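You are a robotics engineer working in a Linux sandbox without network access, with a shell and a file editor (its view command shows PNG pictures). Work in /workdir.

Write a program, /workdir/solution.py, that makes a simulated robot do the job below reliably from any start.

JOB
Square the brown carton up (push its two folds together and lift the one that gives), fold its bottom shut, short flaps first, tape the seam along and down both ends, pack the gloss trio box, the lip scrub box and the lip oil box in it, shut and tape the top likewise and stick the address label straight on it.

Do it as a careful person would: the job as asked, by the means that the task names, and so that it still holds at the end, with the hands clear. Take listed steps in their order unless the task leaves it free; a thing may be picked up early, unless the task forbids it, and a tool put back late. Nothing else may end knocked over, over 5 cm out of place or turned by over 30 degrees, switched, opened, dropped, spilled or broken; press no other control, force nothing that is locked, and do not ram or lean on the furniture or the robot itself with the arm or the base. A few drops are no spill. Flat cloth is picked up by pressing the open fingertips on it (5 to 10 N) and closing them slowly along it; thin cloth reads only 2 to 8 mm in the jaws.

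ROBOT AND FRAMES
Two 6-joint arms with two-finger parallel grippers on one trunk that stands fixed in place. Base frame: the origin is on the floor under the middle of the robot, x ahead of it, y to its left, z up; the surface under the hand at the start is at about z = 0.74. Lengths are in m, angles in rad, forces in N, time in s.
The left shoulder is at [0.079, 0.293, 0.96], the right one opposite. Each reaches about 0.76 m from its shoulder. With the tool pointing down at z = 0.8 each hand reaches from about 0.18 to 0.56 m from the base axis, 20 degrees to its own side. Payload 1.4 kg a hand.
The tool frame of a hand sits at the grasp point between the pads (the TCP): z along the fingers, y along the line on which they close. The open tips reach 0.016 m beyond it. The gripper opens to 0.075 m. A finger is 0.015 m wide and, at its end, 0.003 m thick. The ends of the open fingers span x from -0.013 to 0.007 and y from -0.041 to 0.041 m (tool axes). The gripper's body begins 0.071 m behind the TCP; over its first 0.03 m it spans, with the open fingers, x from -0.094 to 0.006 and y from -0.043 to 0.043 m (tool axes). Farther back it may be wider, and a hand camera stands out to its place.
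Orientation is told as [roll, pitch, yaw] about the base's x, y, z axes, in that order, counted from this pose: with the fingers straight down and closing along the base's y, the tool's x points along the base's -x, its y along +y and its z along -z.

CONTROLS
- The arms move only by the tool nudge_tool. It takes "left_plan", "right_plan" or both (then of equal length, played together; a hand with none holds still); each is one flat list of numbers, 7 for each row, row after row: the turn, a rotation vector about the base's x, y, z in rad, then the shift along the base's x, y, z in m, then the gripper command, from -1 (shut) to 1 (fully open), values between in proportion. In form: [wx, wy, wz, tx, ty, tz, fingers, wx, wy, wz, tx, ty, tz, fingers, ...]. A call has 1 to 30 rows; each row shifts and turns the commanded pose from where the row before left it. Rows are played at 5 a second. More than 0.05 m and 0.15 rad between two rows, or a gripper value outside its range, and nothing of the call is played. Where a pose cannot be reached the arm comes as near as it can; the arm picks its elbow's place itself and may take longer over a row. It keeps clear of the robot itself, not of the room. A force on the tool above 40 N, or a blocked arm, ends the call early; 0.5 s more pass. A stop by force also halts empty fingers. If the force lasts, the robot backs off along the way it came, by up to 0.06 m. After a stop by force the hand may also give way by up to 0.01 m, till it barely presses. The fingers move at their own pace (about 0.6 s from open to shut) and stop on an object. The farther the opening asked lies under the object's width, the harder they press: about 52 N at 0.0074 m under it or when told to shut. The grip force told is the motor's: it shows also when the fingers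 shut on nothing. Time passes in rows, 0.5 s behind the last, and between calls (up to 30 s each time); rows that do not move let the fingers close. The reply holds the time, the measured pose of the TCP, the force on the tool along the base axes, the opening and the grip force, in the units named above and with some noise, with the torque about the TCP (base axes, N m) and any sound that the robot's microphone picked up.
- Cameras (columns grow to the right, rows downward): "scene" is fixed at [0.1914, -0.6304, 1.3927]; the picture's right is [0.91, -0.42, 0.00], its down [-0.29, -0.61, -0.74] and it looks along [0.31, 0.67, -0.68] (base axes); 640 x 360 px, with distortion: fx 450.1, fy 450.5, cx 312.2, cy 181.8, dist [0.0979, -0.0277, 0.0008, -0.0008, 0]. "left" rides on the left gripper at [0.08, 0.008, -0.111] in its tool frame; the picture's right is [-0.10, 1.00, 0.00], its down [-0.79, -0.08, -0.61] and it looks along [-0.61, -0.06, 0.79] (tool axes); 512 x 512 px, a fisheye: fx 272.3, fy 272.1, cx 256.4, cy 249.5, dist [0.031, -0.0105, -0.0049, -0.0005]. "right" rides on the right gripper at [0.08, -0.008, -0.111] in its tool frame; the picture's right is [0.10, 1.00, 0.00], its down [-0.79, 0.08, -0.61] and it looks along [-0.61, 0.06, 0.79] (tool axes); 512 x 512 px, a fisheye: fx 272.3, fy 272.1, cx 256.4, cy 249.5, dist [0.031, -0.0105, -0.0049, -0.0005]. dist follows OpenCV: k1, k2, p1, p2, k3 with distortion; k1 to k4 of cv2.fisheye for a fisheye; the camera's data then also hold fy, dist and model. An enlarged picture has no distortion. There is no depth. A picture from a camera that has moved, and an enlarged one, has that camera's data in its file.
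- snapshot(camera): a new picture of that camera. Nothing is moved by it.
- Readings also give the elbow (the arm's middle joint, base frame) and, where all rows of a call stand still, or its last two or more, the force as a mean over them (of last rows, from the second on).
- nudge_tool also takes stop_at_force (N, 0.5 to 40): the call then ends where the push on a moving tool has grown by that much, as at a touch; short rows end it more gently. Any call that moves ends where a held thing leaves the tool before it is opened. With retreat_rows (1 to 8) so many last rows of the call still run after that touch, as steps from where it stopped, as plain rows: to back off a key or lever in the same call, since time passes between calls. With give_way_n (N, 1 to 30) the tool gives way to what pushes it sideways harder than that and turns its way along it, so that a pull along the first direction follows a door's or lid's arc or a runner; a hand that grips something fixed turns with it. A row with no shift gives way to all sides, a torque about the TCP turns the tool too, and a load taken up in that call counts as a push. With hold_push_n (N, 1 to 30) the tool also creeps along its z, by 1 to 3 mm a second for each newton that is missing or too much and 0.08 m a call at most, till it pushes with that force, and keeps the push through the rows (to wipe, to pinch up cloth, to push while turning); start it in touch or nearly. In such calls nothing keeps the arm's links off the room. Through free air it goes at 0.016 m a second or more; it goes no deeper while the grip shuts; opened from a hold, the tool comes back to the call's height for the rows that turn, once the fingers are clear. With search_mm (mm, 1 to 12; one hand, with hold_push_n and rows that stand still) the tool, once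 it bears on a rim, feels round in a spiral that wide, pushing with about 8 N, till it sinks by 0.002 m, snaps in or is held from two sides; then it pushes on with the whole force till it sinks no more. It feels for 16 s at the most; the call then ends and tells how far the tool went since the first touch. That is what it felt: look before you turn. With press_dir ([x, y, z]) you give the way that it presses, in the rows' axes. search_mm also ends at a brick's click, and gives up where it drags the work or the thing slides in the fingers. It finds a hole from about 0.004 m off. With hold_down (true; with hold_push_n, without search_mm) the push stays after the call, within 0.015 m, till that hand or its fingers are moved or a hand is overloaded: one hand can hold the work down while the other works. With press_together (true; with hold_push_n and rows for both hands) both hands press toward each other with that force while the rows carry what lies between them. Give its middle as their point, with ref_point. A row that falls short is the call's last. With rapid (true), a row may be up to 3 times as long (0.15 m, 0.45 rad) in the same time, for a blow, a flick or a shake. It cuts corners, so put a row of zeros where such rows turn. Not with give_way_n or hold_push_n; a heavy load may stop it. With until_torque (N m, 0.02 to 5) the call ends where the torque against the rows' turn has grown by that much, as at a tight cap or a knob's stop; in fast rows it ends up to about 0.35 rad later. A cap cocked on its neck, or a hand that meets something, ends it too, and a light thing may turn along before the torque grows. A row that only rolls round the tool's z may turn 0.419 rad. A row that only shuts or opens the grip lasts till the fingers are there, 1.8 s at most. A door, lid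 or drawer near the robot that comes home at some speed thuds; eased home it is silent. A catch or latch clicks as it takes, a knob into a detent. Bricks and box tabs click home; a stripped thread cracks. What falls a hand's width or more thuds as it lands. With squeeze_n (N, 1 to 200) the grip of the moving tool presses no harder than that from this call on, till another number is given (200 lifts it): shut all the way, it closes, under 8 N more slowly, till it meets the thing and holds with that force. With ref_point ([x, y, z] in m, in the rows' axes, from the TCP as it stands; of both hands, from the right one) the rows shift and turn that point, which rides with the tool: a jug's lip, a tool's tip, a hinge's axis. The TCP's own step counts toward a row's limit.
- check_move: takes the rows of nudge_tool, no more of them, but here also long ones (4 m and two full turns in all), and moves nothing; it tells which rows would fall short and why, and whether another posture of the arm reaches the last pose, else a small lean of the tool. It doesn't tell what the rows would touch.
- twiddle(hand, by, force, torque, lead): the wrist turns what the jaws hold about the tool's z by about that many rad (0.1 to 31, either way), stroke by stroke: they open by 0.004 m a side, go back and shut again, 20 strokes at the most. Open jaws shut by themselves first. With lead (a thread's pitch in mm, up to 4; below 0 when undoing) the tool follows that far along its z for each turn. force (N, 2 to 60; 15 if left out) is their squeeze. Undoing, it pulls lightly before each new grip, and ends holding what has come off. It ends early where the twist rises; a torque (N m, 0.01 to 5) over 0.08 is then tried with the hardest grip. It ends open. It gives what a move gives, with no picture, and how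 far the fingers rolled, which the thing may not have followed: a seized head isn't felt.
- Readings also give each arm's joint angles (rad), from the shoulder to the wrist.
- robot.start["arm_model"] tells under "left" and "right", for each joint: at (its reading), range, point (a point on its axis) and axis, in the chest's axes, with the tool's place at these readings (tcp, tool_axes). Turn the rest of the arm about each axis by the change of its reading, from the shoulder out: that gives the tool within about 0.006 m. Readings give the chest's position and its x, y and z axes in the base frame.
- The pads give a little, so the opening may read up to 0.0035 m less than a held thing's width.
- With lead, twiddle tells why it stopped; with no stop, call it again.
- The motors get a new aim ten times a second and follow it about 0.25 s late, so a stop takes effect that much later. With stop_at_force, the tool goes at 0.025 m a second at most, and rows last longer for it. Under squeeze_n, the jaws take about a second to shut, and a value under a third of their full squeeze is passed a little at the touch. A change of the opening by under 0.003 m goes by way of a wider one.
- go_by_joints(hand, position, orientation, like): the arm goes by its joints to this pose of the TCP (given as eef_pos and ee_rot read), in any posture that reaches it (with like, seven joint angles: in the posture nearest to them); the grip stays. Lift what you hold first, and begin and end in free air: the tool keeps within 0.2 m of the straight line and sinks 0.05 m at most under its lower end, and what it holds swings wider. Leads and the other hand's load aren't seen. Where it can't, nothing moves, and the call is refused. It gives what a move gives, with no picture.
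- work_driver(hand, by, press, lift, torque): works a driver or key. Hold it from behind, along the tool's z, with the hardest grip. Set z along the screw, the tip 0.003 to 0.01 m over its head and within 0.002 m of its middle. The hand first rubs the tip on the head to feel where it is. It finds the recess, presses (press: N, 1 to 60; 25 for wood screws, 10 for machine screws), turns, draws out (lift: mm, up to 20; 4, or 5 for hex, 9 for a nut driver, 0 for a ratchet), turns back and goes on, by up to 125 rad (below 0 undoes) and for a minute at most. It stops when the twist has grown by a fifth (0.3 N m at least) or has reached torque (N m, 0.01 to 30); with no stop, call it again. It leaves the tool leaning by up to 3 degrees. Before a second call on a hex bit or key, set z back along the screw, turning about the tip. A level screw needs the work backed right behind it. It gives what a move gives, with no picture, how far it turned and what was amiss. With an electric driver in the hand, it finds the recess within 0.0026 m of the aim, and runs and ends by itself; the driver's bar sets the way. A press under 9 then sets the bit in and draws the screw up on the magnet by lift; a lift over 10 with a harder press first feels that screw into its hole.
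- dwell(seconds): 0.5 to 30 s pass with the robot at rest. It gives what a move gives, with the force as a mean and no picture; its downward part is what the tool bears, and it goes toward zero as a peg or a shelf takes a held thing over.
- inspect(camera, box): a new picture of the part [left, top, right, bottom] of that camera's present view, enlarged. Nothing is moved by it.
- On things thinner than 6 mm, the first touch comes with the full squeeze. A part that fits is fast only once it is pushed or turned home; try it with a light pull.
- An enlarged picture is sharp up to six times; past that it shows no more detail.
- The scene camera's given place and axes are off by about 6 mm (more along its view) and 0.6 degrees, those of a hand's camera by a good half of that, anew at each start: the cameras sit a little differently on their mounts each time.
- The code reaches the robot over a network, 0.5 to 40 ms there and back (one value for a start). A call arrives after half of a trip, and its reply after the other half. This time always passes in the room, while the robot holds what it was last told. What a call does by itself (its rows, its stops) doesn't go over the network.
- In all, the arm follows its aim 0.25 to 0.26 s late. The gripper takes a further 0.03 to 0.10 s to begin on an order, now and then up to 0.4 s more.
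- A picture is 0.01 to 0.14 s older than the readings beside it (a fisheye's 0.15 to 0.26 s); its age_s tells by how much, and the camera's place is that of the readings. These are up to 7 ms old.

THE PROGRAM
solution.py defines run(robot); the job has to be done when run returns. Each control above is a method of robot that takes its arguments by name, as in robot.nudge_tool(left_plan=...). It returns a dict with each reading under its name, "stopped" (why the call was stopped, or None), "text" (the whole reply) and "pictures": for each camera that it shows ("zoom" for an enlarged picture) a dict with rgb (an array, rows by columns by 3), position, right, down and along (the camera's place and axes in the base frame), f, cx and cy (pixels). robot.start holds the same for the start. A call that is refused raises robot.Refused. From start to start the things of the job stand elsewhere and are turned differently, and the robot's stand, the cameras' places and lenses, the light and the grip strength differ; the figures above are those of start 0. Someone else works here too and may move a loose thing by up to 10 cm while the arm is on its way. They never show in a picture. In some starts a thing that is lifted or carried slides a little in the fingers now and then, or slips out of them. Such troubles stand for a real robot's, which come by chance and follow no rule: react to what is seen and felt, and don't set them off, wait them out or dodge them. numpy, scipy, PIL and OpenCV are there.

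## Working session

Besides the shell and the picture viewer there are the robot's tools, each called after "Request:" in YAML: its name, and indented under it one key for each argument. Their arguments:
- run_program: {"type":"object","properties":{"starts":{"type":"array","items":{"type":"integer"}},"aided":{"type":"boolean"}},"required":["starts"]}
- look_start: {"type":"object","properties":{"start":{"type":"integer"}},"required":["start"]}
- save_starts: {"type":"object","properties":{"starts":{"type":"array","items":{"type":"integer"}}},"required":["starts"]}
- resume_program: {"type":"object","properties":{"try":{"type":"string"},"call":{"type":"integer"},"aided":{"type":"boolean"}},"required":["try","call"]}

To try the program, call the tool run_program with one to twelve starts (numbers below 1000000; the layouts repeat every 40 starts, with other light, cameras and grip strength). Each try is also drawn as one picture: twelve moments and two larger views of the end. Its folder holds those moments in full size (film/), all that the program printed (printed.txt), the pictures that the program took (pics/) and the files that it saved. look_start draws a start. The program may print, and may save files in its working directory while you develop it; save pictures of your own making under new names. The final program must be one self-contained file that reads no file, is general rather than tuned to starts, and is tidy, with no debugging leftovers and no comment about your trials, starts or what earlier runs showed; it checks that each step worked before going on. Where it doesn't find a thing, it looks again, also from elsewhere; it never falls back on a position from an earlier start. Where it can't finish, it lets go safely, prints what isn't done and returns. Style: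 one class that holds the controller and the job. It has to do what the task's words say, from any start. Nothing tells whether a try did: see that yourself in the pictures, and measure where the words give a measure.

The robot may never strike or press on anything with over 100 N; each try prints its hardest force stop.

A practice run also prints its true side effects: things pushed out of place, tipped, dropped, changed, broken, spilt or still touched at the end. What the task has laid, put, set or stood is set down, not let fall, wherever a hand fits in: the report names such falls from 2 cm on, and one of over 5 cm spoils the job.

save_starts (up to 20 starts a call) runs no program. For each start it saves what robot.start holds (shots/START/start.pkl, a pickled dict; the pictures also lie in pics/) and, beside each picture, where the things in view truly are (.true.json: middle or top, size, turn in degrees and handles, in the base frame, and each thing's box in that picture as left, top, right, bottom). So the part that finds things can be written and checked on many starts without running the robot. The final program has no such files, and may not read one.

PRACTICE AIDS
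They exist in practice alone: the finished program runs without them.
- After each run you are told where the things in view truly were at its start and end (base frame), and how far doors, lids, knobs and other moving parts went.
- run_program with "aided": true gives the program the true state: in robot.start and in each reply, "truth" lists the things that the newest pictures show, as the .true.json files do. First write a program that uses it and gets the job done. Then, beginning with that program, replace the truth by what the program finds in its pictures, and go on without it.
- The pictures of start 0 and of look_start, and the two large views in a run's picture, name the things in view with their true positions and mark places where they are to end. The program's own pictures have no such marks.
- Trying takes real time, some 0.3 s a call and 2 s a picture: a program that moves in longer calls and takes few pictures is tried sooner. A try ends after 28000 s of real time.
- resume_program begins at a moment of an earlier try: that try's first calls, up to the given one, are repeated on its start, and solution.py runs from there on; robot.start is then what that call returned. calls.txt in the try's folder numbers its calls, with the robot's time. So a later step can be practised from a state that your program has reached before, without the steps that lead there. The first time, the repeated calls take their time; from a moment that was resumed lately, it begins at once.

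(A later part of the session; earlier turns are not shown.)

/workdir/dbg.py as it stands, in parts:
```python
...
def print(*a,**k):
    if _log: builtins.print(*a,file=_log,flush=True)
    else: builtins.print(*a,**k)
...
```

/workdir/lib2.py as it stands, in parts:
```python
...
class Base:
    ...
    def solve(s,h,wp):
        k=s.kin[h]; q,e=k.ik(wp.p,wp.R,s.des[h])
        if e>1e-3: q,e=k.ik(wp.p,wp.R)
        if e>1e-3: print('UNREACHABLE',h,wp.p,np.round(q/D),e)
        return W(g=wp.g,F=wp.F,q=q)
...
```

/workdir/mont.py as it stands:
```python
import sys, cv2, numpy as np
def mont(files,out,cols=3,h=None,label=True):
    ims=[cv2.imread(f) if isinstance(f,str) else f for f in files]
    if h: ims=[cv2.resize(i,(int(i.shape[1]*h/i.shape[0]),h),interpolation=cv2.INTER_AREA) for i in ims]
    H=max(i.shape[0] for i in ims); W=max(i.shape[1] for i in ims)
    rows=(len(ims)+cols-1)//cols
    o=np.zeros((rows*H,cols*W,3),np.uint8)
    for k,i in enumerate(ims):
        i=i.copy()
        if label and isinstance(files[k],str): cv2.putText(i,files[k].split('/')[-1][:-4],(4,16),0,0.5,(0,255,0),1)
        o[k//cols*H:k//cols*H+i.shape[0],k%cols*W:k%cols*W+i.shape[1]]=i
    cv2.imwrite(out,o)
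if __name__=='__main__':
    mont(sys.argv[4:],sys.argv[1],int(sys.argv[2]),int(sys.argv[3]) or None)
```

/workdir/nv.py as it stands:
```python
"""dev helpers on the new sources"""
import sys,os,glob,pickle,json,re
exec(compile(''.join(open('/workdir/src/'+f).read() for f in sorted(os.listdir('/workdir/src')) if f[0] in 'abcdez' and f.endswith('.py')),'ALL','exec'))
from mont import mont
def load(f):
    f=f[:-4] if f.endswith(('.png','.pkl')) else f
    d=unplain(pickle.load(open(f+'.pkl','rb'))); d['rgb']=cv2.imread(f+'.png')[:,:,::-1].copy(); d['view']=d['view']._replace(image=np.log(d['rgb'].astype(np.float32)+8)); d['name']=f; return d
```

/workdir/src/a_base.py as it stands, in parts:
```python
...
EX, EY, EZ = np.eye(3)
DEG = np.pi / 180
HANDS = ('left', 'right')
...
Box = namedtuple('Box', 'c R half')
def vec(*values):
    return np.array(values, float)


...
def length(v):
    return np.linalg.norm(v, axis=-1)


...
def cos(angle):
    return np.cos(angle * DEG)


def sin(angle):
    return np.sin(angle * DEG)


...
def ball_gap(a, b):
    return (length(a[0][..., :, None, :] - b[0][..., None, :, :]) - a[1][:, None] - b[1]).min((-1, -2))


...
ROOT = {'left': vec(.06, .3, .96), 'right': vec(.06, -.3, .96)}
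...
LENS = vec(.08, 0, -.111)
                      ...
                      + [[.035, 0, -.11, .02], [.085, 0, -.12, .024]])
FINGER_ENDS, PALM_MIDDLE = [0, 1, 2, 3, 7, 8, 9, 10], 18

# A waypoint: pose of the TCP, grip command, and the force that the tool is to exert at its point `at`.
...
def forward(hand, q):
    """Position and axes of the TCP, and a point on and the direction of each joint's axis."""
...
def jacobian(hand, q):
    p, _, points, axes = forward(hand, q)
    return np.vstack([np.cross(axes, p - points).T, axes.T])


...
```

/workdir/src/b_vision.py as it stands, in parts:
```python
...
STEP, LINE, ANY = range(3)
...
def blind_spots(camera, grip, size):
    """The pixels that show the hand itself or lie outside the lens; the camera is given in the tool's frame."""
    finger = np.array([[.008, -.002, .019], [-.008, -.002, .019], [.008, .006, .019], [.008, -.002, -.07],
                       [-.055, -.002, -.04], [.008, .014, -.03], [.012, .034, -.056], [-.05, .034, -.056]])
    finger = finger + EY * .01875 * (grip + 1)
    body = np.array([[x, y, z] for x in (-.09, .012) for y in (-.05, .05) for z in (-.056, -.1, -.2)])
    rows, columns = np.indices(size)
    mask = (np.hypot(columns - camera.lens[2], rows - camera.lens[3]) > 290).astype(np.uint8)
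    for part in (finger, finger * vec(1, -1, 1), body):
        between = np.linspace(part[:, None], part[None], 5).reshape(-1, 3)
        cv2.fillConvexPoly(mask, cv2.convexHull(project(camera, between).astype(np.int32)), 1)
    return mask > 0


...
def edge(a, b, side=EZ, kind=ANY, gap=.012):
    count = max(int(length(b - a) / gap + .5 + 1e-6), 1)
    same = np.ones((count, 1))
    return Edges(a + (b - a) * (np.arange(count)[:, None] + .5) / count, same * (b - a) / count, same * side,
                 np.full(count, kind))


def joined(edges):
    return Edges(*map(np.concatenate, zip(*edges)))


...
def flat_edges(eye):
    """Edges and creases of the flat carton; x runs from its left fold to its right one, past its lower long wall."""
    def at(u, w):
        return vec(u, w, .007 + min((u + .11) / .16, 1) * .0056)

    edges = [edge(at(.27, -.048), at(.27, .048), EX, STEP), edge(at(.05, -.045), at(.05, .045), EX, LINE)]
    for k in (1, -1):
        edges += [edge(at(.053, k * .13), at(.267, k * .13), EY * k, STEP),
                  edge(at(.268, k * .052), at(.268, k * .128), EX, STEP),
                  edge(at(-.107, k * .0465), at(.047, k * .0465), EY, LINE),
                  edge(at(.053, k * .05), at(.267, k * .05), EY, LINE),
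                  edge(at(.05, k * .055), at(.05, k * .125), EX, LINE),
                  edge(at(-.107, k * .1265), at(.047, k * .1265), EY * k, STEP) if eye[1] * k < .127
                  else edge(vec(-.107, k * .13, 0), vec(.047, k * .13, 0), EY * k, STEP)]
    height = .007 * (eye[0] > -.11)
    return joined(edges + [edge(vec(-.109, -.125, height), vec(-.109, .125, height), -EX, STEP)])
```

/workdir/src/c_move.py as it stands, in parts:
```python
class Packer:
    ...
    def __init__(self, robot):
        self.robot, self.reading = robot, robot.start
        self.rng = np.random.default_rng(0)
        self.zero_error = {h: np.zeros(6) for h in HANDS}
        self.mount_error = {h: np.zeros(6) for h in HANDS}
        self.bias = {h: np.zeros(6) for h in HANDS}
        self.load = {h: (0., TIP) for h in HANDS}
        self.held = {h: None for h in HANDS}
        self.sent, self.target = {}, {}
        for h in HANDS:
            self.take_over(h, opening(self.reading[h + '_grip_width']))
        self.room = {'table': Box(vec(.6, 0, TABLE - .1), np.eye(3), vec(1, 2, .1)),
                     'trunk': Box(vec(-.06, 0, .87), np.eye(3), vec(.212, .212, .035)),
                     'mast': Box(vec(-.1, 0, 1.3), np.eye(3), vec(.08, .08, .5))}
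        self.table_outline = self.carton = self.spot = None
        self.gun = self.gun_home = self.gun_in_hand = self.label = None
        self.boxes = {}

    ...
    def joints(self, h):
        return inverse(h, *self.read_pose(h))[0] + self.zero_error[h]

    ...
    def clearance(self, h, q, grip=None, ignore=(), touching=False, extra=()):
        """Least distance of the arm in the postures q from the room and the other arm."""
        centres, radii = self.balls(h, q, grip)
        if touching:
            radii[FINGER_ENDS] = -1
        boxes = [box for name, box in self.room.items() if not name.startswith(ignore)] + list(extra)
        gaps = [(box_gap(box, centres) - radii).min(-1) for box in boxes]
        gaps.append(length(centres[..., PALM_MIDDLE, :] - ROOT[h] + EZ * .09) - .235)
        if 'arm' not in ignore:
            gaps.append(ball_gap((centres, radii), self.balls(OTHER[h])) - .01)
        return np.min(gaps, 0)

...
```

View /workdir/v/m.png

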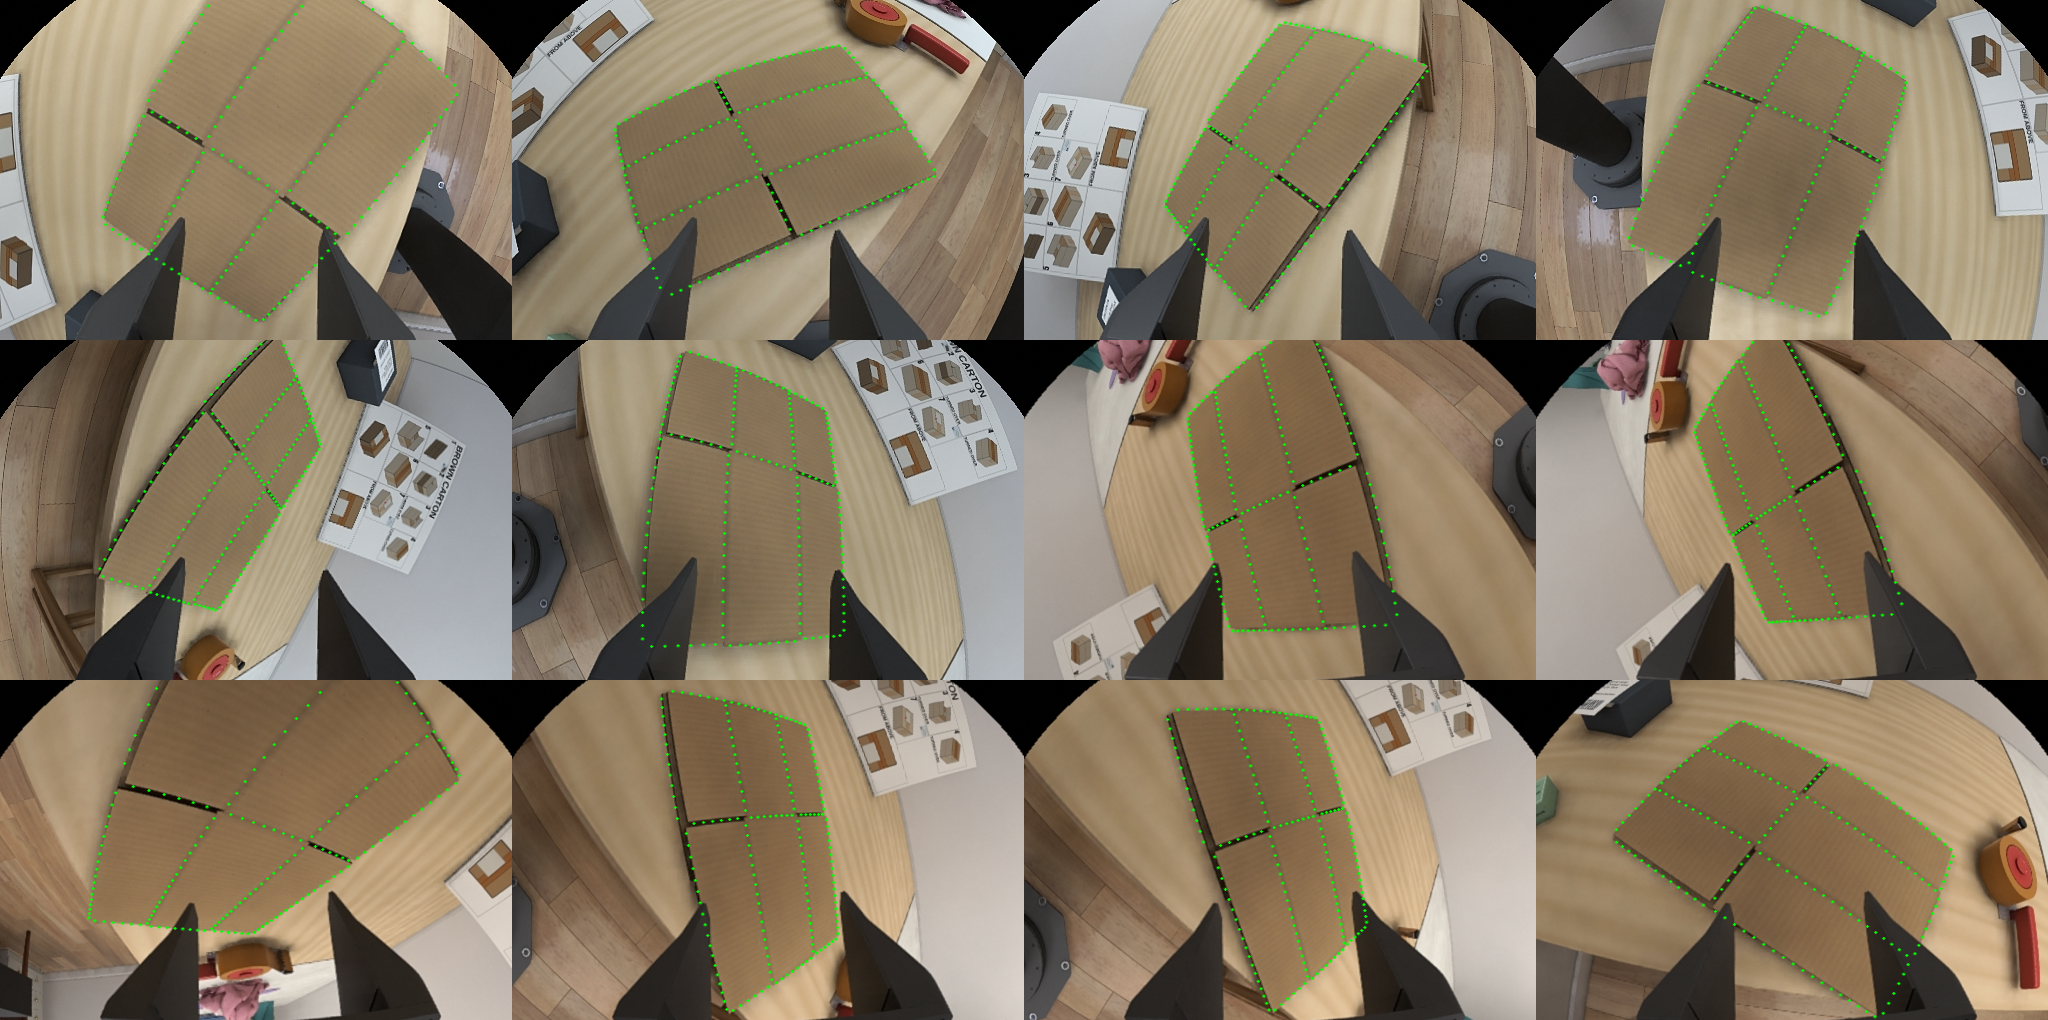

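```bash
cd /workdir; python3 - <<'E'
s=open('src/b_vision.py').read()
a=s.index("    edges = [edge(at(.27, -.048)"); 
s=s[:a]+'''    edges = [edge(at(.27, -.048), at(.27, .048), EX, STEP), edge(at(.05, -.045), at(.05, .045), EX, LINE)]
    for k in (1, -1):
        edges += [edge(at(.268, k * .052), at(.268, k * .128), EX, STEP),
                  edge(at(-.107, k * .0465), at(.047, k * .0465), EY, LINE),
                  edge(at(.053, k * .05), at(.267, k * .05), EY, LINE),
                  edge(at(.05, k * .055), at(.05, k * .125), EX, LINE)]
        facing = (eye[1] * k - .13) / eye[2]
        if facing < 0:
            edges += [edge(at(.053, k * .13), at(.267, k * .13), EY * k, STEP),
                      edge(at(-.107, k * .1265), at(.047, k * .1265), EY * k, STEP)]
        else:
            edges += [edge(vec(-.107, k * .13, 0), vec(.107, k * .13, 0), EY * k, STEP)]
        if facing > .3:
            edges += [edge(at(.053, k * .13), at(.267, k * .13), -EY * k, STEP)]
    height = .007 * (eye[0] > -.11)
    return joined(edges + [edge(vec(-.109, -.125, height), vec(-.109, .125, height), -EX, STEP)])
'''
s=s.replace("[.008, .014, -.03], [.012, .034, -.056], [-.05, .034, -.056]])","[.008, .012, -.03], [.01, .03, -.06], [-.05, .03, -.06]])")
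s=s.replace("for x in (-.09, .012) for y in (-.05, .05) for z in (-.056, -.1, -.2)])","for x in (-.09, .01) for y in (-.048, .048) for z in (-.062, -.09, -.2)])")
open('src/b_vision.py','w').write(s)
s=open('src/c_move.py').read()
s=s.replace("Box(vec(-.06, 0, .87), np.eye(3), vec(.212, .212, .035))","Box(vec(-.025, 0, .86), np.eye(3), vec(.197, .425, .025))")
s=s.replace("""        gaps.append(length(centres[..., PALM_MIDDLE, :] - ROOT[h] + EZ * .09) - .235)
""","""        gaps.append(ball_gap((centres[..., :-11, :], radii[:-11]), (joints[..., 1:2, :] * (1 - t) + joints[..., 2:3, :] * t, t[:, 0] * 0 + .052)))
""").replace("""        boxes = [box for name""","""        joints, t = forward(h, q)[2], np.linspace(0, 1, 5)[:, None]
        boxes = [box for name""")
open('src/c_move.py','w').write(s)
s=open('src/a_base.py').read()
s=s.replace("FINGER_ENDS, PALM_MIDDLE = [0, 1, 2, 3, 7, 8, 9, 10], 18\n","FINGER_ENDS = [0, 1, 2, 3, 7, 8, 9, 10]\n")
open('src/a_base.py','w').write(s)
E
python3 t9.py | tail -1
cat > t10.py <<'E'
from nv import *
data=[d for d in pickle.load(open('v/cal2.pkl','rb')) if d[5]>.65 and d[0] not in (6,27)]
def gtau(h,q):
    p,R,P,Z=forward(h,q)
    M=[(1,(P[1]+P[2])/2,1.3),(2,(P[2]+P[3])/2,1.0),(3,(P[3]+P[4])/2,.45),(4,P[4]+R[:,2]*.02,.4),(5,p+R@vec(-.035,0,-.08),.6)]
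    return np.array([sum(np.cross(c-P[j],-EZ*9.81*m)@Z[j] for k,c,m in M if k>=j) for j in range(6)])
def cols(d,parts):
    h,q=d[1],d[2]; J=jacobian(h,q); p,R,P,Z=forward(h,q); o=[]; s=[]
    if 'q' in parts: o.append(J); s+=[1.5*DEG]*6
    if 'm' in parts:
        c=R@LENS; o.append(np.block([[R,np.cross(R.T,-c).T],[0*R,R]])); s+=[.0025]*3+[.35*DEG]*3
    if 'b' in parts:
        o.append(np.block([[np.eye(3),np.cross(np.eye(3),p-ROOT[h]).T],[np.zeros((3,3)),np.eye(3)]])); s+=[.002]*3+[.4*DEG]*3
    if 'g' in parts: o.append(J*gtau(h,q)/vec(10,10,5,1,1,1)); s+=[.7*DEG]*6
    if 's' in parts: o.append(J*np.tanh(gtau(h,q)/.05)); s+=[.4*DEG]*6
    if 'd' in parts: o.append(J*d[7]); s+=[.4*DEG]*6
    if 'k' in parts: o.append(J*(q-vec(0,.3,1.5,1,1.57,0))); s+=[.01]*6
    if 'c' in parts: o+= [J*np.cos(q),J*np.sin(q)]; s+=[.5*DEG]*12
    return np.hstack(o),np.array(s)
P6=[3,4,5,0,1,2]
def white(d,wob):
    C=np.linalg.inv(d[6][np.ix_(P6,P6)]+np.eye(6)*1e3)*1.0+np.diag(wob**2); return np.linalg.cholesky(np.linalg.inv(C)).T
wob=vec(.0012,.0012,.0012,.25*DEG,.25*DEG,.25*DEG)
if __name__=='__main__':
  print('fit sd',np.median([np.sqrt(np.diag(np.linalg.inv(d[6]))) for d in data],0)/vec(DEG,DEG,DEG,.001,.001,.001))
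  for parts in sys.argv[1:]:
    E=[]; X_=[]
    for run in sorted({d[0] for d in data}):
        for h in HANDS:
            L=[d for d in data if d[0]==run and d[1]==h]; W=[white(d,wob) for d in L]; s=cols(L[0],parts)[1]
            X=np.array([cols(d,parts)[0]*s for d in L]); Y=np.array([d[3][P6] for d in L]); XW=np.array([w@x for w,x in zip(W,X)]); YW=np.array([w@y for w,y in zip(W,Y)])
            def sol(i): M=XW[i].reshape(-1,len(s)); return np.linalg.solve(M.T@M+np.eye(len(s)),M.T@YW[i].ravel())
            n=len(L); E+=[Y[i]-X[i]@sol(np.arange(n)!=i) for i in range(n)]; X_.append(sol(np.ones(n,bool))*s)
    E=np.array(E); print(parts,'loo mad mm',np.round(np.median(np.abs(E[:,:3]),0)*1480,1),'deg',np.round(np.median(np.abs(E[:,3:]),0)*1.48/DEG,2),'rms',np.round(E[:,:3].std(0)*1e3,1))
    if len(parts)>2: print('    mean',np.round(np.mean(X_,0)[12:]/DEG,2),'sd',np.round(np.std(X_,0)[12:]/DEG,2))
    else: print(np.round(np.std(X_,0)/np.r_[[DEG]*6,[.001]*3,[DEG]*3][:len(s)],2),np.round(np.mean(X_,0)/np.r_[[DEG]*6,[.001]*3,[DEG]*3][:len(s)],2))
E
python3 t10.py q qm qmb qmg qms qmd qmk qmc qmgsd
```

```text
18.95711636543274 177
fit sd [0.25   0.294  0.1719 1.1158 1.1852 1.3971]
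q loo mad mm [4.9 4.4 3.7] deg [0.61 0.6  0.45] rms [5.  4.1 4.7]
[0.53 1.37 1.62 2.33 1.43 1.94] [-0.12  0.46  0.09 -0.98 -0.17  1.57]
qm loo mad mm [3.8 3.3 3.9] deg [0.55 0.49 0.47] rms [4.3 3.6 4.4]
[0.56 0.83 1.68 2.7  1.34 1.85 2.22 2.57 4.5  0.35 0.36 0.13] [-0.1   0.29  0.12 -0.72 -0.12  1.49  0.17 -0.3   1.53 -0.13 -0.32  0.09]
qmb loo mad mm [3.1 2.9 3.3] deg [0.42 0.51 0.41] rms [3.7 2.9 3.7]
    mean [ 0.03  0.07 -0.04 -0.01 -0.04 -0.02] sd [0.29 0.14 0.11 0.36 0.57 0.03]
qmg loo mad mm [3.3 3.4 3.2] deg [0.65 0.46 0.46] rms [4.  3.6 4.5]
    mean [ 0.    0.41 -0.21  0.57  0.19 -0.03] sd [0.   0.76 0.69 0.39 0.6  0.13]
qms loo mad mm [3.4 3.3 3.5] deg [0.67 0.54 0.46] rms [4.1 3.6 4.4]
    mean [ 0.    0.08  0.01  0.14  0.02 -0.01] sd [0.   0.15 0.11 0.25 0.17 0.2 ]
qmd loo mad mm [4.  3.3 4. ] deg [0.62 0.59 0.4 ] rms [4.4 3.8 4.8]
    mean [-0.16  0.02 -0.01 -0.2  -0.14 -0.2 ] sd [0.2  0.3  0.24 0.12 0.16 0.16]
qmk loo mad mm [3.7 3.2 3.6] deg [0.57 0.56 0.43] rms [3.9 3.4 4.5]
    mean [-0.1   0.11 -0.1  -0.44 -0.11 -0.19] sd [0.43 0.5  0.52 0.58 0.45 0.21]
qmc loo mad mm [3.7 3.3 3.5] deg [0.63 0.59 0.42] rms [3.9 3.4 4.5]
    mean [-0.06  0.06  0.03  0.39  0.1  -0.06 -0.11  0.19  0.23 -0.2  -0.04 -0.21] sd [0.27 0.46 0.43 0.5  0.4  0.25 0.4  0.38 0.64 0.37 0.32 0.28]
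qmgsd loo mad mm [3.7 3.4 4.1] deg [0.62 0.57 0.38] rms [4.1 3.7 4.9]
    mean [ 0.    0.6  -0.01  0.08  0.13 -0.01  0.    0.02  0.01  0.09  0.01 -0.05 -0.16 -0.08 -0.02 -0.17 -0.15 -0.22] sd [0.   0.58 0.65 0.63 0.77 0.03 0.   0.15 0.09 0.33 0.22 0.16 0.17 0.33 0.23 0.1  0.17 0.16]
```

```bash
cd /workdir; ls; ls src; wc -l src/*; cat src/a_base.py
```

```text
__pycache__
cal1.py
dbg.py
dev.py
dry.py
dv.py
e1.py
e10.py
e11.py
e12.py
e13.py
e14.py
e15.py
e16.py
e17.py
e18.py
e2.py
e3.py
e4.py
e5.py
e6.py
e7.py
e8.py
e9.py
fake.py
ff.py
fl.py
g1.py
gn.py
ik1.py
ik2.py
lf.py
lib.py
lib2.py
lib3.py
lk.py
maps.py
mk.sh
mont.py
nv.py
pics
ro.py
runs
shots
solution.py
sq.py
src
start0
t1.py
t10.py
t2.py
t3.py
t4.py
t5.py
t6.py
t6b.py
t7.py
t8.py
t9.py
v
vis.py
a_base.py
b_vision.py
c_move.py
d_see.py
x_probe.py
x_survey.py
z_dev.py
  214 src/a_base.py
  188 src/b_vision.py
  213 src/c_move.py
   49 src/d_see.py
   19 src/x_probe.py
   21 src/x_survey.py
   49 src/z_dev.py
  753 total
"""Squares up a flat carton, shuts and tapes its bottom, packs three boxes, shuts and tapes its top and labels it.

Lengths are in m. Angles are in degrees, except joint angles and rotation vectors, which are in rad.
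"""
from collections import namedtuple
from functools import cache

import cv2
import numpy as np
from scipy.ndimage import gaussian_filter1d, maximum_filter1d
from scipy.optimize import least_squares
from scipy.spatial.transform import Rotation

EX, EY, EZ = np.eye(3)
DEG = np.pi / 180
HANDS = ('left', 'right')
OTHER = {'left': 'right', 'right': 'left'}
TABLE = .74


class Trouble(Exception):
    """A step did not go as it should."""


# ---------------------------------------------------------------- geometry

Box = namedtuple('Box', 'c R half')


def vec(*values):
    return np.array(values, float)


def dot(a, b):
    return (a * b).sum(-1)


def length(v):
    return np.linalg.norm(v, axis=-1)


def unit(v):
    return v / (length(v)[..., None] + 1e-12)


def cos(angle):
    return np.cos(angle * DEG)


def sin(angle):
    return np.sin(angle * DEG)


def mix(a, b, angle):
    """The direction a, turned by the angle toward the direction b, which is square to it."""
    return a * cos(angle) + b * sin(angle)


def heading(angle):
    return mix(EX, EY, angle)


def yaw_of(v):
    return np.arctan2(v[1], v[0]) / DEG


def wrap(angle, period=360):
    return (angle + period / 2) % period - period / 2


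def turn(rotation_vector):
    return cv2.Rodrigues(np.asarray(rotation_vector, float))[0]


def turn_of(R):
    return Rotation.from_matrix(R).as_rotvec()


def yawed(angle):
    return turn(EZ * angle * DEG)


def frame_zx(z, x):
    z = unit(z)
    x = unit(x - z * (x @ z))
    return np.c_[x, np.cross(z, x), z]


def frame_zy(z, y):
    return frame_zx(z, np.cross(y, z))


def at_height(p, z):
    return vec(p[0], p[1], z)


def box_gap(box, points):
    d = np.abs((points - box.c) @ box.R) - box.half
    return length(np.maximum(d, 0)) + np.minimum(d.max(-1), 0)


def ball_gap(a, b):
    return (length(a[0][..., :, None, :] - b[0][..., None, :, :]) - a[1][:, None] - b[1]).min((-1, -2))


# ---------------------------------------------------------------- the arms

ROOT = {'left': vec(.06, .3, .96), 'right': vec(.06, -.3, .96)}
SHOULDER, UPPER_ARM, FOREARM, WRIST, HAND, HAND_OFFSET, ELBOW_BEND = .02, .264, .2523, .0739, .1664, .044, 13.76 * DEG
LIMITS = np.array([[-140, 140], [-88, 118], [14, 175], [-88, 88], [2, 178], [-118, 118]]) * DEG
STIFFNESS = vec(80, 80, 80, 10, 10, 10)
FRICTION = vec(.45, 1.25, .9, 1, .85, .85) * DEG
TIP = vec(0, 0, .016)
LENS = vec(.08, 0, -.111)
FINGER_BALLS = np.array([[0, .002, .011, .005], [-.005, .003, -.003, .008], [-.002, .005, -.02, .008],
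                         [-.022, .005, -.022, .009], [-.006, .01, -.042, .012], [-.024, .01, -.042, .012],
                         [-.045, .01, -.045, .012]])
PALM_BALLS = np.array([[x, y, -.072, .018] for x in (-.079, -.044, -.009) for y in (-.028, 0, .028)]
                      + [[-.044, 0, z, .032] for z in (-.11, -.14, -.17)]
                      + [[.035, 0, -.11, .02], [.085, 0, -.12, .024]])
FINGER_ENDS = [0, 1, 2, 3, 7, 8, 9, 10]

# A waypoint: pose of the TCP, grip command, and the force that the tool is to exert at its point `at`.
Way = namedtuple('Way', 'p R grip force at', defaults=(None, None, None, None, TIP))
# A joint target: angles, the side on which each joint's friction lies, the wrench to exert, grip command.
Target = namedtuple('Target', 'q side wrench grip')


def forward(hand, q):
    """Position and axes of the TCP, and a point on and the direction of each joint's axis."""
    q1, q2, q3, q4, q5, q6 = np.moveaxis(np.asarray(q, float), -1, 0)[..., None]
    out, side = np.cos(q1) * EX + np.sin(q1) * EY, np.cos(q1) * EY - np.sin(q1) * EX

    def lean(angle):
        return np.cos(angle) * EZ + np.sin(angle) * out

    shoulder = ROOT[hand] + SHOULDER * out
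    elbow = shoulder + UPPER_ARM * lean(q2)
    wrist = elbow + FOREARM * lean(q2 + q3 - ELBOW_BEND)
    link, up = lean(q2 + q3 + q4), lean(q2 + q3 + q4 - np.pi / 2)
    knuckle = wrist + WRIST * link
    z, across = link * np.sin(q5) + side * np.cos(q5), side * np.sin(q5) - link * np.cos(q5)
    x, y = across * np.sin(q6) - up * np.cos(q6), across * np.cos(q6) + up * np.sin(q6)
    return (knuckle + HAND * z + HAND_OFFSET * x, np.stack([x, y, z], -1),
            np.stack([ROOT[hand] + 0 * out, shoulder, elbow, wrist, knuckle, knuckle], -2),
            np.stack([EZ + 0 * out, side, side, side, -up, z], -2))


def inverse(hand, p, R):
    """Joint angles for a pose, and their least distance from a limit (below 0: out of reach)."""
    x, y, z = R[..., 0], R[..., 1], R[..., 2]
    knuckle = p - HAND * z - HAND_OFFSET * x - ROOT[hand]
    q1 = np.arctan2(knuckle[..., 1], knuckle[..., 0])
    c, s = np.cos(q1)[..., None], np.sin(q1)[..., None]
    out, side = c * EX + s * EY, c * EY - s * EX
    link = np.arctan2(-z[..., 2], dot(z, out)) + np.pi / 2
    r, t = dot(knuckle, out) - SHOULDER - WRIST * np.sin(link), knuckle[..., 2] - WRIST * np.cos(link)
    stretch = (r * r + t * t - UPPER_ARM ** 2 - FOREARM ** 2) / (2 * UPPER_ARM * FOREARM)
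    bend = np.arccos(np.clip(stretch, -1, 1))
    q2 = np.arctan2(r, t) - np.arctan2(FOREARM * np.sin(bend), UPPER_ARM + FOREARM * np.cos(bend))
    q3 = bend + ELBOW_BEND
    up = np.sin(link)[..., None] * EZ - np.cos(link)[..., None] * out
    q = np.stack([q1, q2, q3, link - q2 - q3, np.arccos(np.clip(dot(z, side), -1, 1)),
                  np.arctan2(dot(y, up), -dot(x, up))], -1)
    return q, np.minimum(q - LIMITS[:, 0], LIMITS[:, 1] - q).min(-1) - np.maximum(stretch - 1, 0)


def jacobian(hand, q):
    p, _, points, axes = forward(hand, q)
    return np.vstack([np.cross(axes, p - points).T, axes.T])


def arm_balls(hand, q, grip, held=None):
    """Centres and radii of the balls that cover the hand, the arm and what is held."""
    p, R, points, axes = forward(hand, q)
    finger = FINGER_BALLS + vec(0, .01875 * (grip + 1), 0, 0)
    local = np.vstack([finger, finger * vec(1, -1, 1, 1), PALM_BALLS] + ([] if held is None else [held]))
    t = np.linspace(.2, 1, 5)[:, None]
    centres = [p[..., None, :] + local[:, :3] @ np.swapaxes(R, -1, -2), points[..., 4:5, :] - .06 * axes[..., 4:5, :]]
    centres += [points[..., i:i + 1, :] * (1 - t) + points[..., i + 1:i + 2, :] * t for i in (2, 1)]
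    return np.concatenate(centres, -2), np.r_[local[:, 3], .04, [.042] * 5, [.05] * 5]


def opening(width):
    """The grip command that opens the jaws this wide."""
    return min(width / .0375 - 1, 1)


def tip(p, R, grip=None, force=None, at=TIP):
    """The waypoint that puts the tool's point `at` at p."""
    return Way(p - R @ at, R, grip, force, at)


def poke(p, R, way, force=None):
    """Shut fingers, with the corner of their tip that leads along `way` at p."""
    return tip(p, R, -1, force, TIP + np.clip(3 * way @ R, -1, 1) * vec(.006, .003, 0))


def shifted(way, shift):
    return way._replace(p=way.p + shift)


def fan(z, x, spreads=(12, 24), rolls=range(0, 360, 30)):
    """Tool orientations round the direction z, the nearest first."""
    tilts = [0 * EX] + [heading(way) * spread * DEG for spread in spreads for way in range(0, 360, 45)]
    return [frame_zx(z, x) @ turn(tilt) @ yawed(roll) for tilt in tilts for roll in rolls]


def pace(rows, gentle_end):
    """The fractions of a stretch that are done after each row."""
    done = np.cumsum([1] * int(np.ceil(rows - .999)) + [.6, .3, .1] if gentle_end and rows > 1.5
                     else [1] * int(np.ceil(rows - 1e-6)))
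    return done / done[-1]
```

```bash
cd /workdir; cat src/b_vision.py
```

```text
# ---------------------------------------------------------------- seeing

Camera = namedtuple('Camera', 'p R lens')
# A hand camera's picture (logarithmic colours) with both arms' joint readings and grips.
View = namedtuple('View', 'hand q grip mount lens image')
# Points along edges, the stretch that each stands for, the way to the edge's bright side, and its kind.
Edges = namedtuple('Edges', 'points steps sides kinds')
# Fitted parameters, their information, how much edge the model's points lie on, and the share of them in sight.
Fit = namedtuple('Fit', 'x information support share')
STEP, LINE, ANY = range(3)
GAZE = frame_zx(vec(-.3, 0, 1), EX)


def project(camera, points):
    fx, fy, cx, cy, *dist = camera.lens
    x, y, z = np.moveaxis((points - camera.p) @ camera.R, -1, 0)
    r = np.hypot(x, y) + 1e-12
    angle = np.arctan2(r, z)
    scale = angle * np.polyval([*dist[::-1], 1], angle ** 2) / r
    return np.stack([cx + fx * x * scale, cy + fy * y * scale], -1)


def camera_of(view, zero_error, mount_error):
    p, R = forward(view.hand, view.q[view.hand] + zero_error)[:2]
    return Camera(p + R @ (view.mount.p + mount_error[:3]), R @ turn(mount_error[3:]) @ view.mount.R, view.lens)


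def colours(image, pixels):
    flat = pixels.reshape(len(pixels), -1, 2).astype(np.float32)
    found = cv2.remap(image, flat[..., 0], flat[..., 1], cv2.INTER_LINEAR, borderValue=(np.nan,) * 3)
    return found.reshape(*pixels.shape[:-1], 3)


def gaze_at(target, direction, distance, up):
    """The waypoint from which a hand's camera has the target in the clear part of its picture."""
    R = frame_zx(direction, up) @ GAZE.T
    return Way(target - unit(direction) * distance - R @ LENS, R, 1)


def blind_spots(camera, grip, size):
    """The pixels that show the hand itself or lie outside the lens; the camera is given in the tool's frame."""
    finger = np.array([[.008, -.002, .019], [-.008, -.002, .019], [.008, .006, .019], [.008, -.002, -.07],
                       [-.055, -.002, -.04], [.008, .012, -.03], [.01, .03, -.06], [-.05, .03, -.06]])
    finger = finger + EY * .01875 * (grip + 1)
    body = np.array([[x, y, z] for x in (-.09, .01) for y in (-.048, .048) for z in (-.062, -.09, -.2)])
    rows, columns = np.indices(size)
    mask = (np.hypot(columns - camera.lens[2], rows - camera.lens[3]) > 290).astype(np.uint8)
    for part in (finger, finger * vec(1, -1, 1), body):
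        between = np.linspace(part[:, None], part[None], 5).reshape(-1, 3)
        cv2.fillConvexPoly(mask, cv2.convexHull(project(camera, between).astype(np.int32)), 1)
    return mask > 0


def hidden(eye, points, solids=(), balls=None):
    """Whether a box or a ball stands between the eye and each point."""
    rays, found = points - eye, np.zeros(points.shape[:-1], bool)
    for box in solids:
        start, way, half = (eye - box.c) @ box.R, rays @ box.R + 1e-12, box.half - .0006
        near, far = (-np.sign(way) * half - start) / way, (np.sign(way) * half - start) / way
        found |= (near.max(-1) < np.minimum(far.min(-1), 1)) & (far.min(-1) > 0)
    if balls is not None:
        offsets, reach = balls[0] - eye, length(rays)[..., None]
        along = unit(rays) @ offsets.T
        found |= ((dot(offsets, offsets) - along ** 2 < (balls[1] + .012) ** 2) & (along > 0) & (along < reach)).any(-1)
    return found


def edge(a, b, side=EZ, kind=ANY, gap=.012):
    count = max(int(length(b - a) / gap + .5 + 1e-6), 1)
    same = np.ones((count, 1))
    return Edges(a + (b - a) * (np.arange(count)[:, None] + .5) / count, same * (b - a) / count, same * side,
                 np.full(count, kind))


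def joined(edges):
    return Edges(*map(np.concatenate, zip(*edges)))


def placed(edges, c, R):
    return Edges(c + edges.points @ R.T, edges.steps @ R.T, edges.sides @ R.T, edges.kinds)


@cache
def block_edges(half, gap):
    axes = np.diag(half)
    return joined([edge(a * axes[i - 1] + b * axes[i - 2] - axes[i], a * axes[i - 1] + b * axes[i - 2] + axes[i], gap=gap)
                   for i in range(3) if half[i] > .004 for a in (-1, 1) for b in (-1, 1)])


def edges_of(boxes, gap=.012):
    return joined([placed(block_edges(tuple(box.half), gap), box.c, box.R) for box in boxes])


def trace(camera, edges):
    """Where the edges' points lie in the picture, their stretch, and the direction to their bright side."""
    pixels = project(camera, edges.points)
    along = project(camera, edges.points + edges.steps) - pixels
    across = unit(along[:, ::-1] * vec(1, -1))
    flip = dot(project(camera, edges.points + edges.sides * .002) - pixels, across) < 0
    return pixels, along, np.where(flip[:, None], -across, across)


def edge_profiles(image, pixels, along, across, kinds, reach):
    """How much edge there is beside each point, every half pixel, and whether the point is in the picture."""
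    offsets = np.arange(-reach - 4, reach + 4.1, .5)[:, None, None]
    strips = pixels[:, None, None] + across[:, None, None] * offsets + along[:, None, None] * np.linspace(-.4, .4, 5)[:, None]
    values = colours(image, strips).mean(2)
    slope = gaussian_filter1d(values, 1.6, 1, order=1, truncate=3) * 4
    valley = gaussian_filter1d(values.mean(2), 2.2, 1, order=2, truncate=3) * 24
    strength = np.choose(kinds[:, None], [slope.mean(2), valley, length(slope) * .7])
    strength = np.maximum(np.nan_to_num(strength[:, 8:-8]), 0)
    return strength / (strength + .1), np.isfinite(values[:, len(offsets) // 2, 0])


def climb(J, x, profiles, covariance, blur, rng):
    """The change of the parameters x, in units of their spread, that puts most edge under the points."""
    middle, rows, best = profiles.shape[1] // 2, np.arange(len(profiles)), np.zeros(len(x))
    for b in np.geomspace(blur, max(blur / 4, .5), 6):
        soft = gaussian_filter1d(maximum_filter1d(profiles, int(b * 2) * 2 + 1, 1), b * 1.4, 1)
        soft[:, [0, -1]] = 0
        tries = best + rng.normal(size=(1000, len(x))) @ np.linalg.cholesky(covariance).T
        score = soft[rows, np.clip(np.rint(tries @ J.T * 2).astype(int) + middle, 0, 2 * middle)].mean(1)
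        elite = tries[np.argsort(.002 * ((x + tries) ** 2).sum(1) - score)[:40]]
        best = elite[:12].mean(0)
        covariance = (elite - best).T @ (elite - best) / 30 + np.eye(len(x)) * 1e-6
    return best


def snuggle(J, x, profiles):
    """The change of x that puts the points on the nearest edges, its information, and how much edge they have."""
    offsets, rows = (np.arange(profiles.shape[1]) - profiles.shape[1] // 2) / 2, np.arange(len(profiles))
    peak = (profiles * np.exp(-offsets ** 2 / 18))[:, 1:-1].argmax(1) + 1
    before, top, after = (profiles[rows, peak + k] for k in (-1, 0, 1))
    miss = offsets[peak] + .25 * np.clip((after - before) / (2 * top - before - after + 1e-6), -1, 1)
    change = np.zeros(len(x))
    for _ in range(6):
        weight = top / (1 + ((miss - J @ change) / .8) ** 2)
        information = J.T @ (J * weight[:, None])
        change = np.linalg.solve(information + np.eye(len(x)), J.T @ (weight * miss) - x)
    return change, information, weight.mean()


def fit_edges(image, model, count, reach, rng, balls=None):
    """Fits model(x), which gives a camera, edges and the solids that may hide them, to a picture."""
    x, covariance, information, support = np.zeros(count), np.eye(count), None, 0
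    for reach, blur in ((reach, reach / 8), (12, 1.8), (4, 0), (3, 0)):
        camera, edges, solids = model(x)
        pixels, along, across = trace(camera, edges)
        profiles, seen = edge_profiles(image, pixels, along, across, edges.kinds, reach)
        seen &= ~hidden(camera.p, edges.points, solids, balls)
        if seen.sum() < 10:
            return Fit(x, None, 0, 0)
        nudged = [model(x + step * .01) for step in np.eye(count)]
        J = np.stack([dot(project(m[0], m[1].points) - pixels, across) * 100 for m in nudged], 1)[seen]
        if blur:
            x = x + climb(J, x, profiles[seen], covariance, blur, rng)
            covariance = np.linalg.inv(J.T @ J / len(J) / 16 + np.eye(count))
        else:
            change, information, support = snuggle(J, x, profiles[seen])
            x = x + change
    return Fit(x, information, support, seen.mean())


# ---------------------------------------------------------------- the things

def flat_edges(eye):
    """Edges and creases of the flat carton; x runs from its left fold to its right one, past its lower long wall."""
    def at(u, w):
        return vec(u, w, .007 + min((u + .11) / .16, 1) * .0056)

    edges = [edge(at(.27, -.048), at(.27, .048), EX, STEP), edge(at(.05, -.045), at(.05, .045), EX, LINE)]
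    for k in (1, -1):
        edges += [edge(at(.268, k * .052), at(.268, k * .128), EX, STEP),
                  edge(at(-.107, k * .0465), at(.047, k * .0465), EY, LINE),
                  edge(at(.053, k * .05), at(.267, k * .05), EY, LINE),
                  edge(at(.05, k * .055), at(.05, k * .125), EX, LINE)]
        facing = (eye[1] * k - .13) / eye[2]
        if facing < 0:
            edges += [edge(at(.053, k * .13), at(.267, k * .13), EY * k, STEP),
                      edge(at(-.107, k * .1265), at(.047, k * .1265), EY * k, STEP)]
        else:
            edges += [edge(vec(-.107, k * .13, 0), vec(.107, k * .13, 0), EY * k, STEP)]
        if facing > .3:
            edges += [edge(at(.053, k * .13), at(.267, k * .13), -EY * k, STEP)]
    height = .007 * (eye[0] > -.11)
    return joined(edges + [edge(vec(-.109, -.125, height), vec(-.109, .125, height), -EX, STEP)])
```

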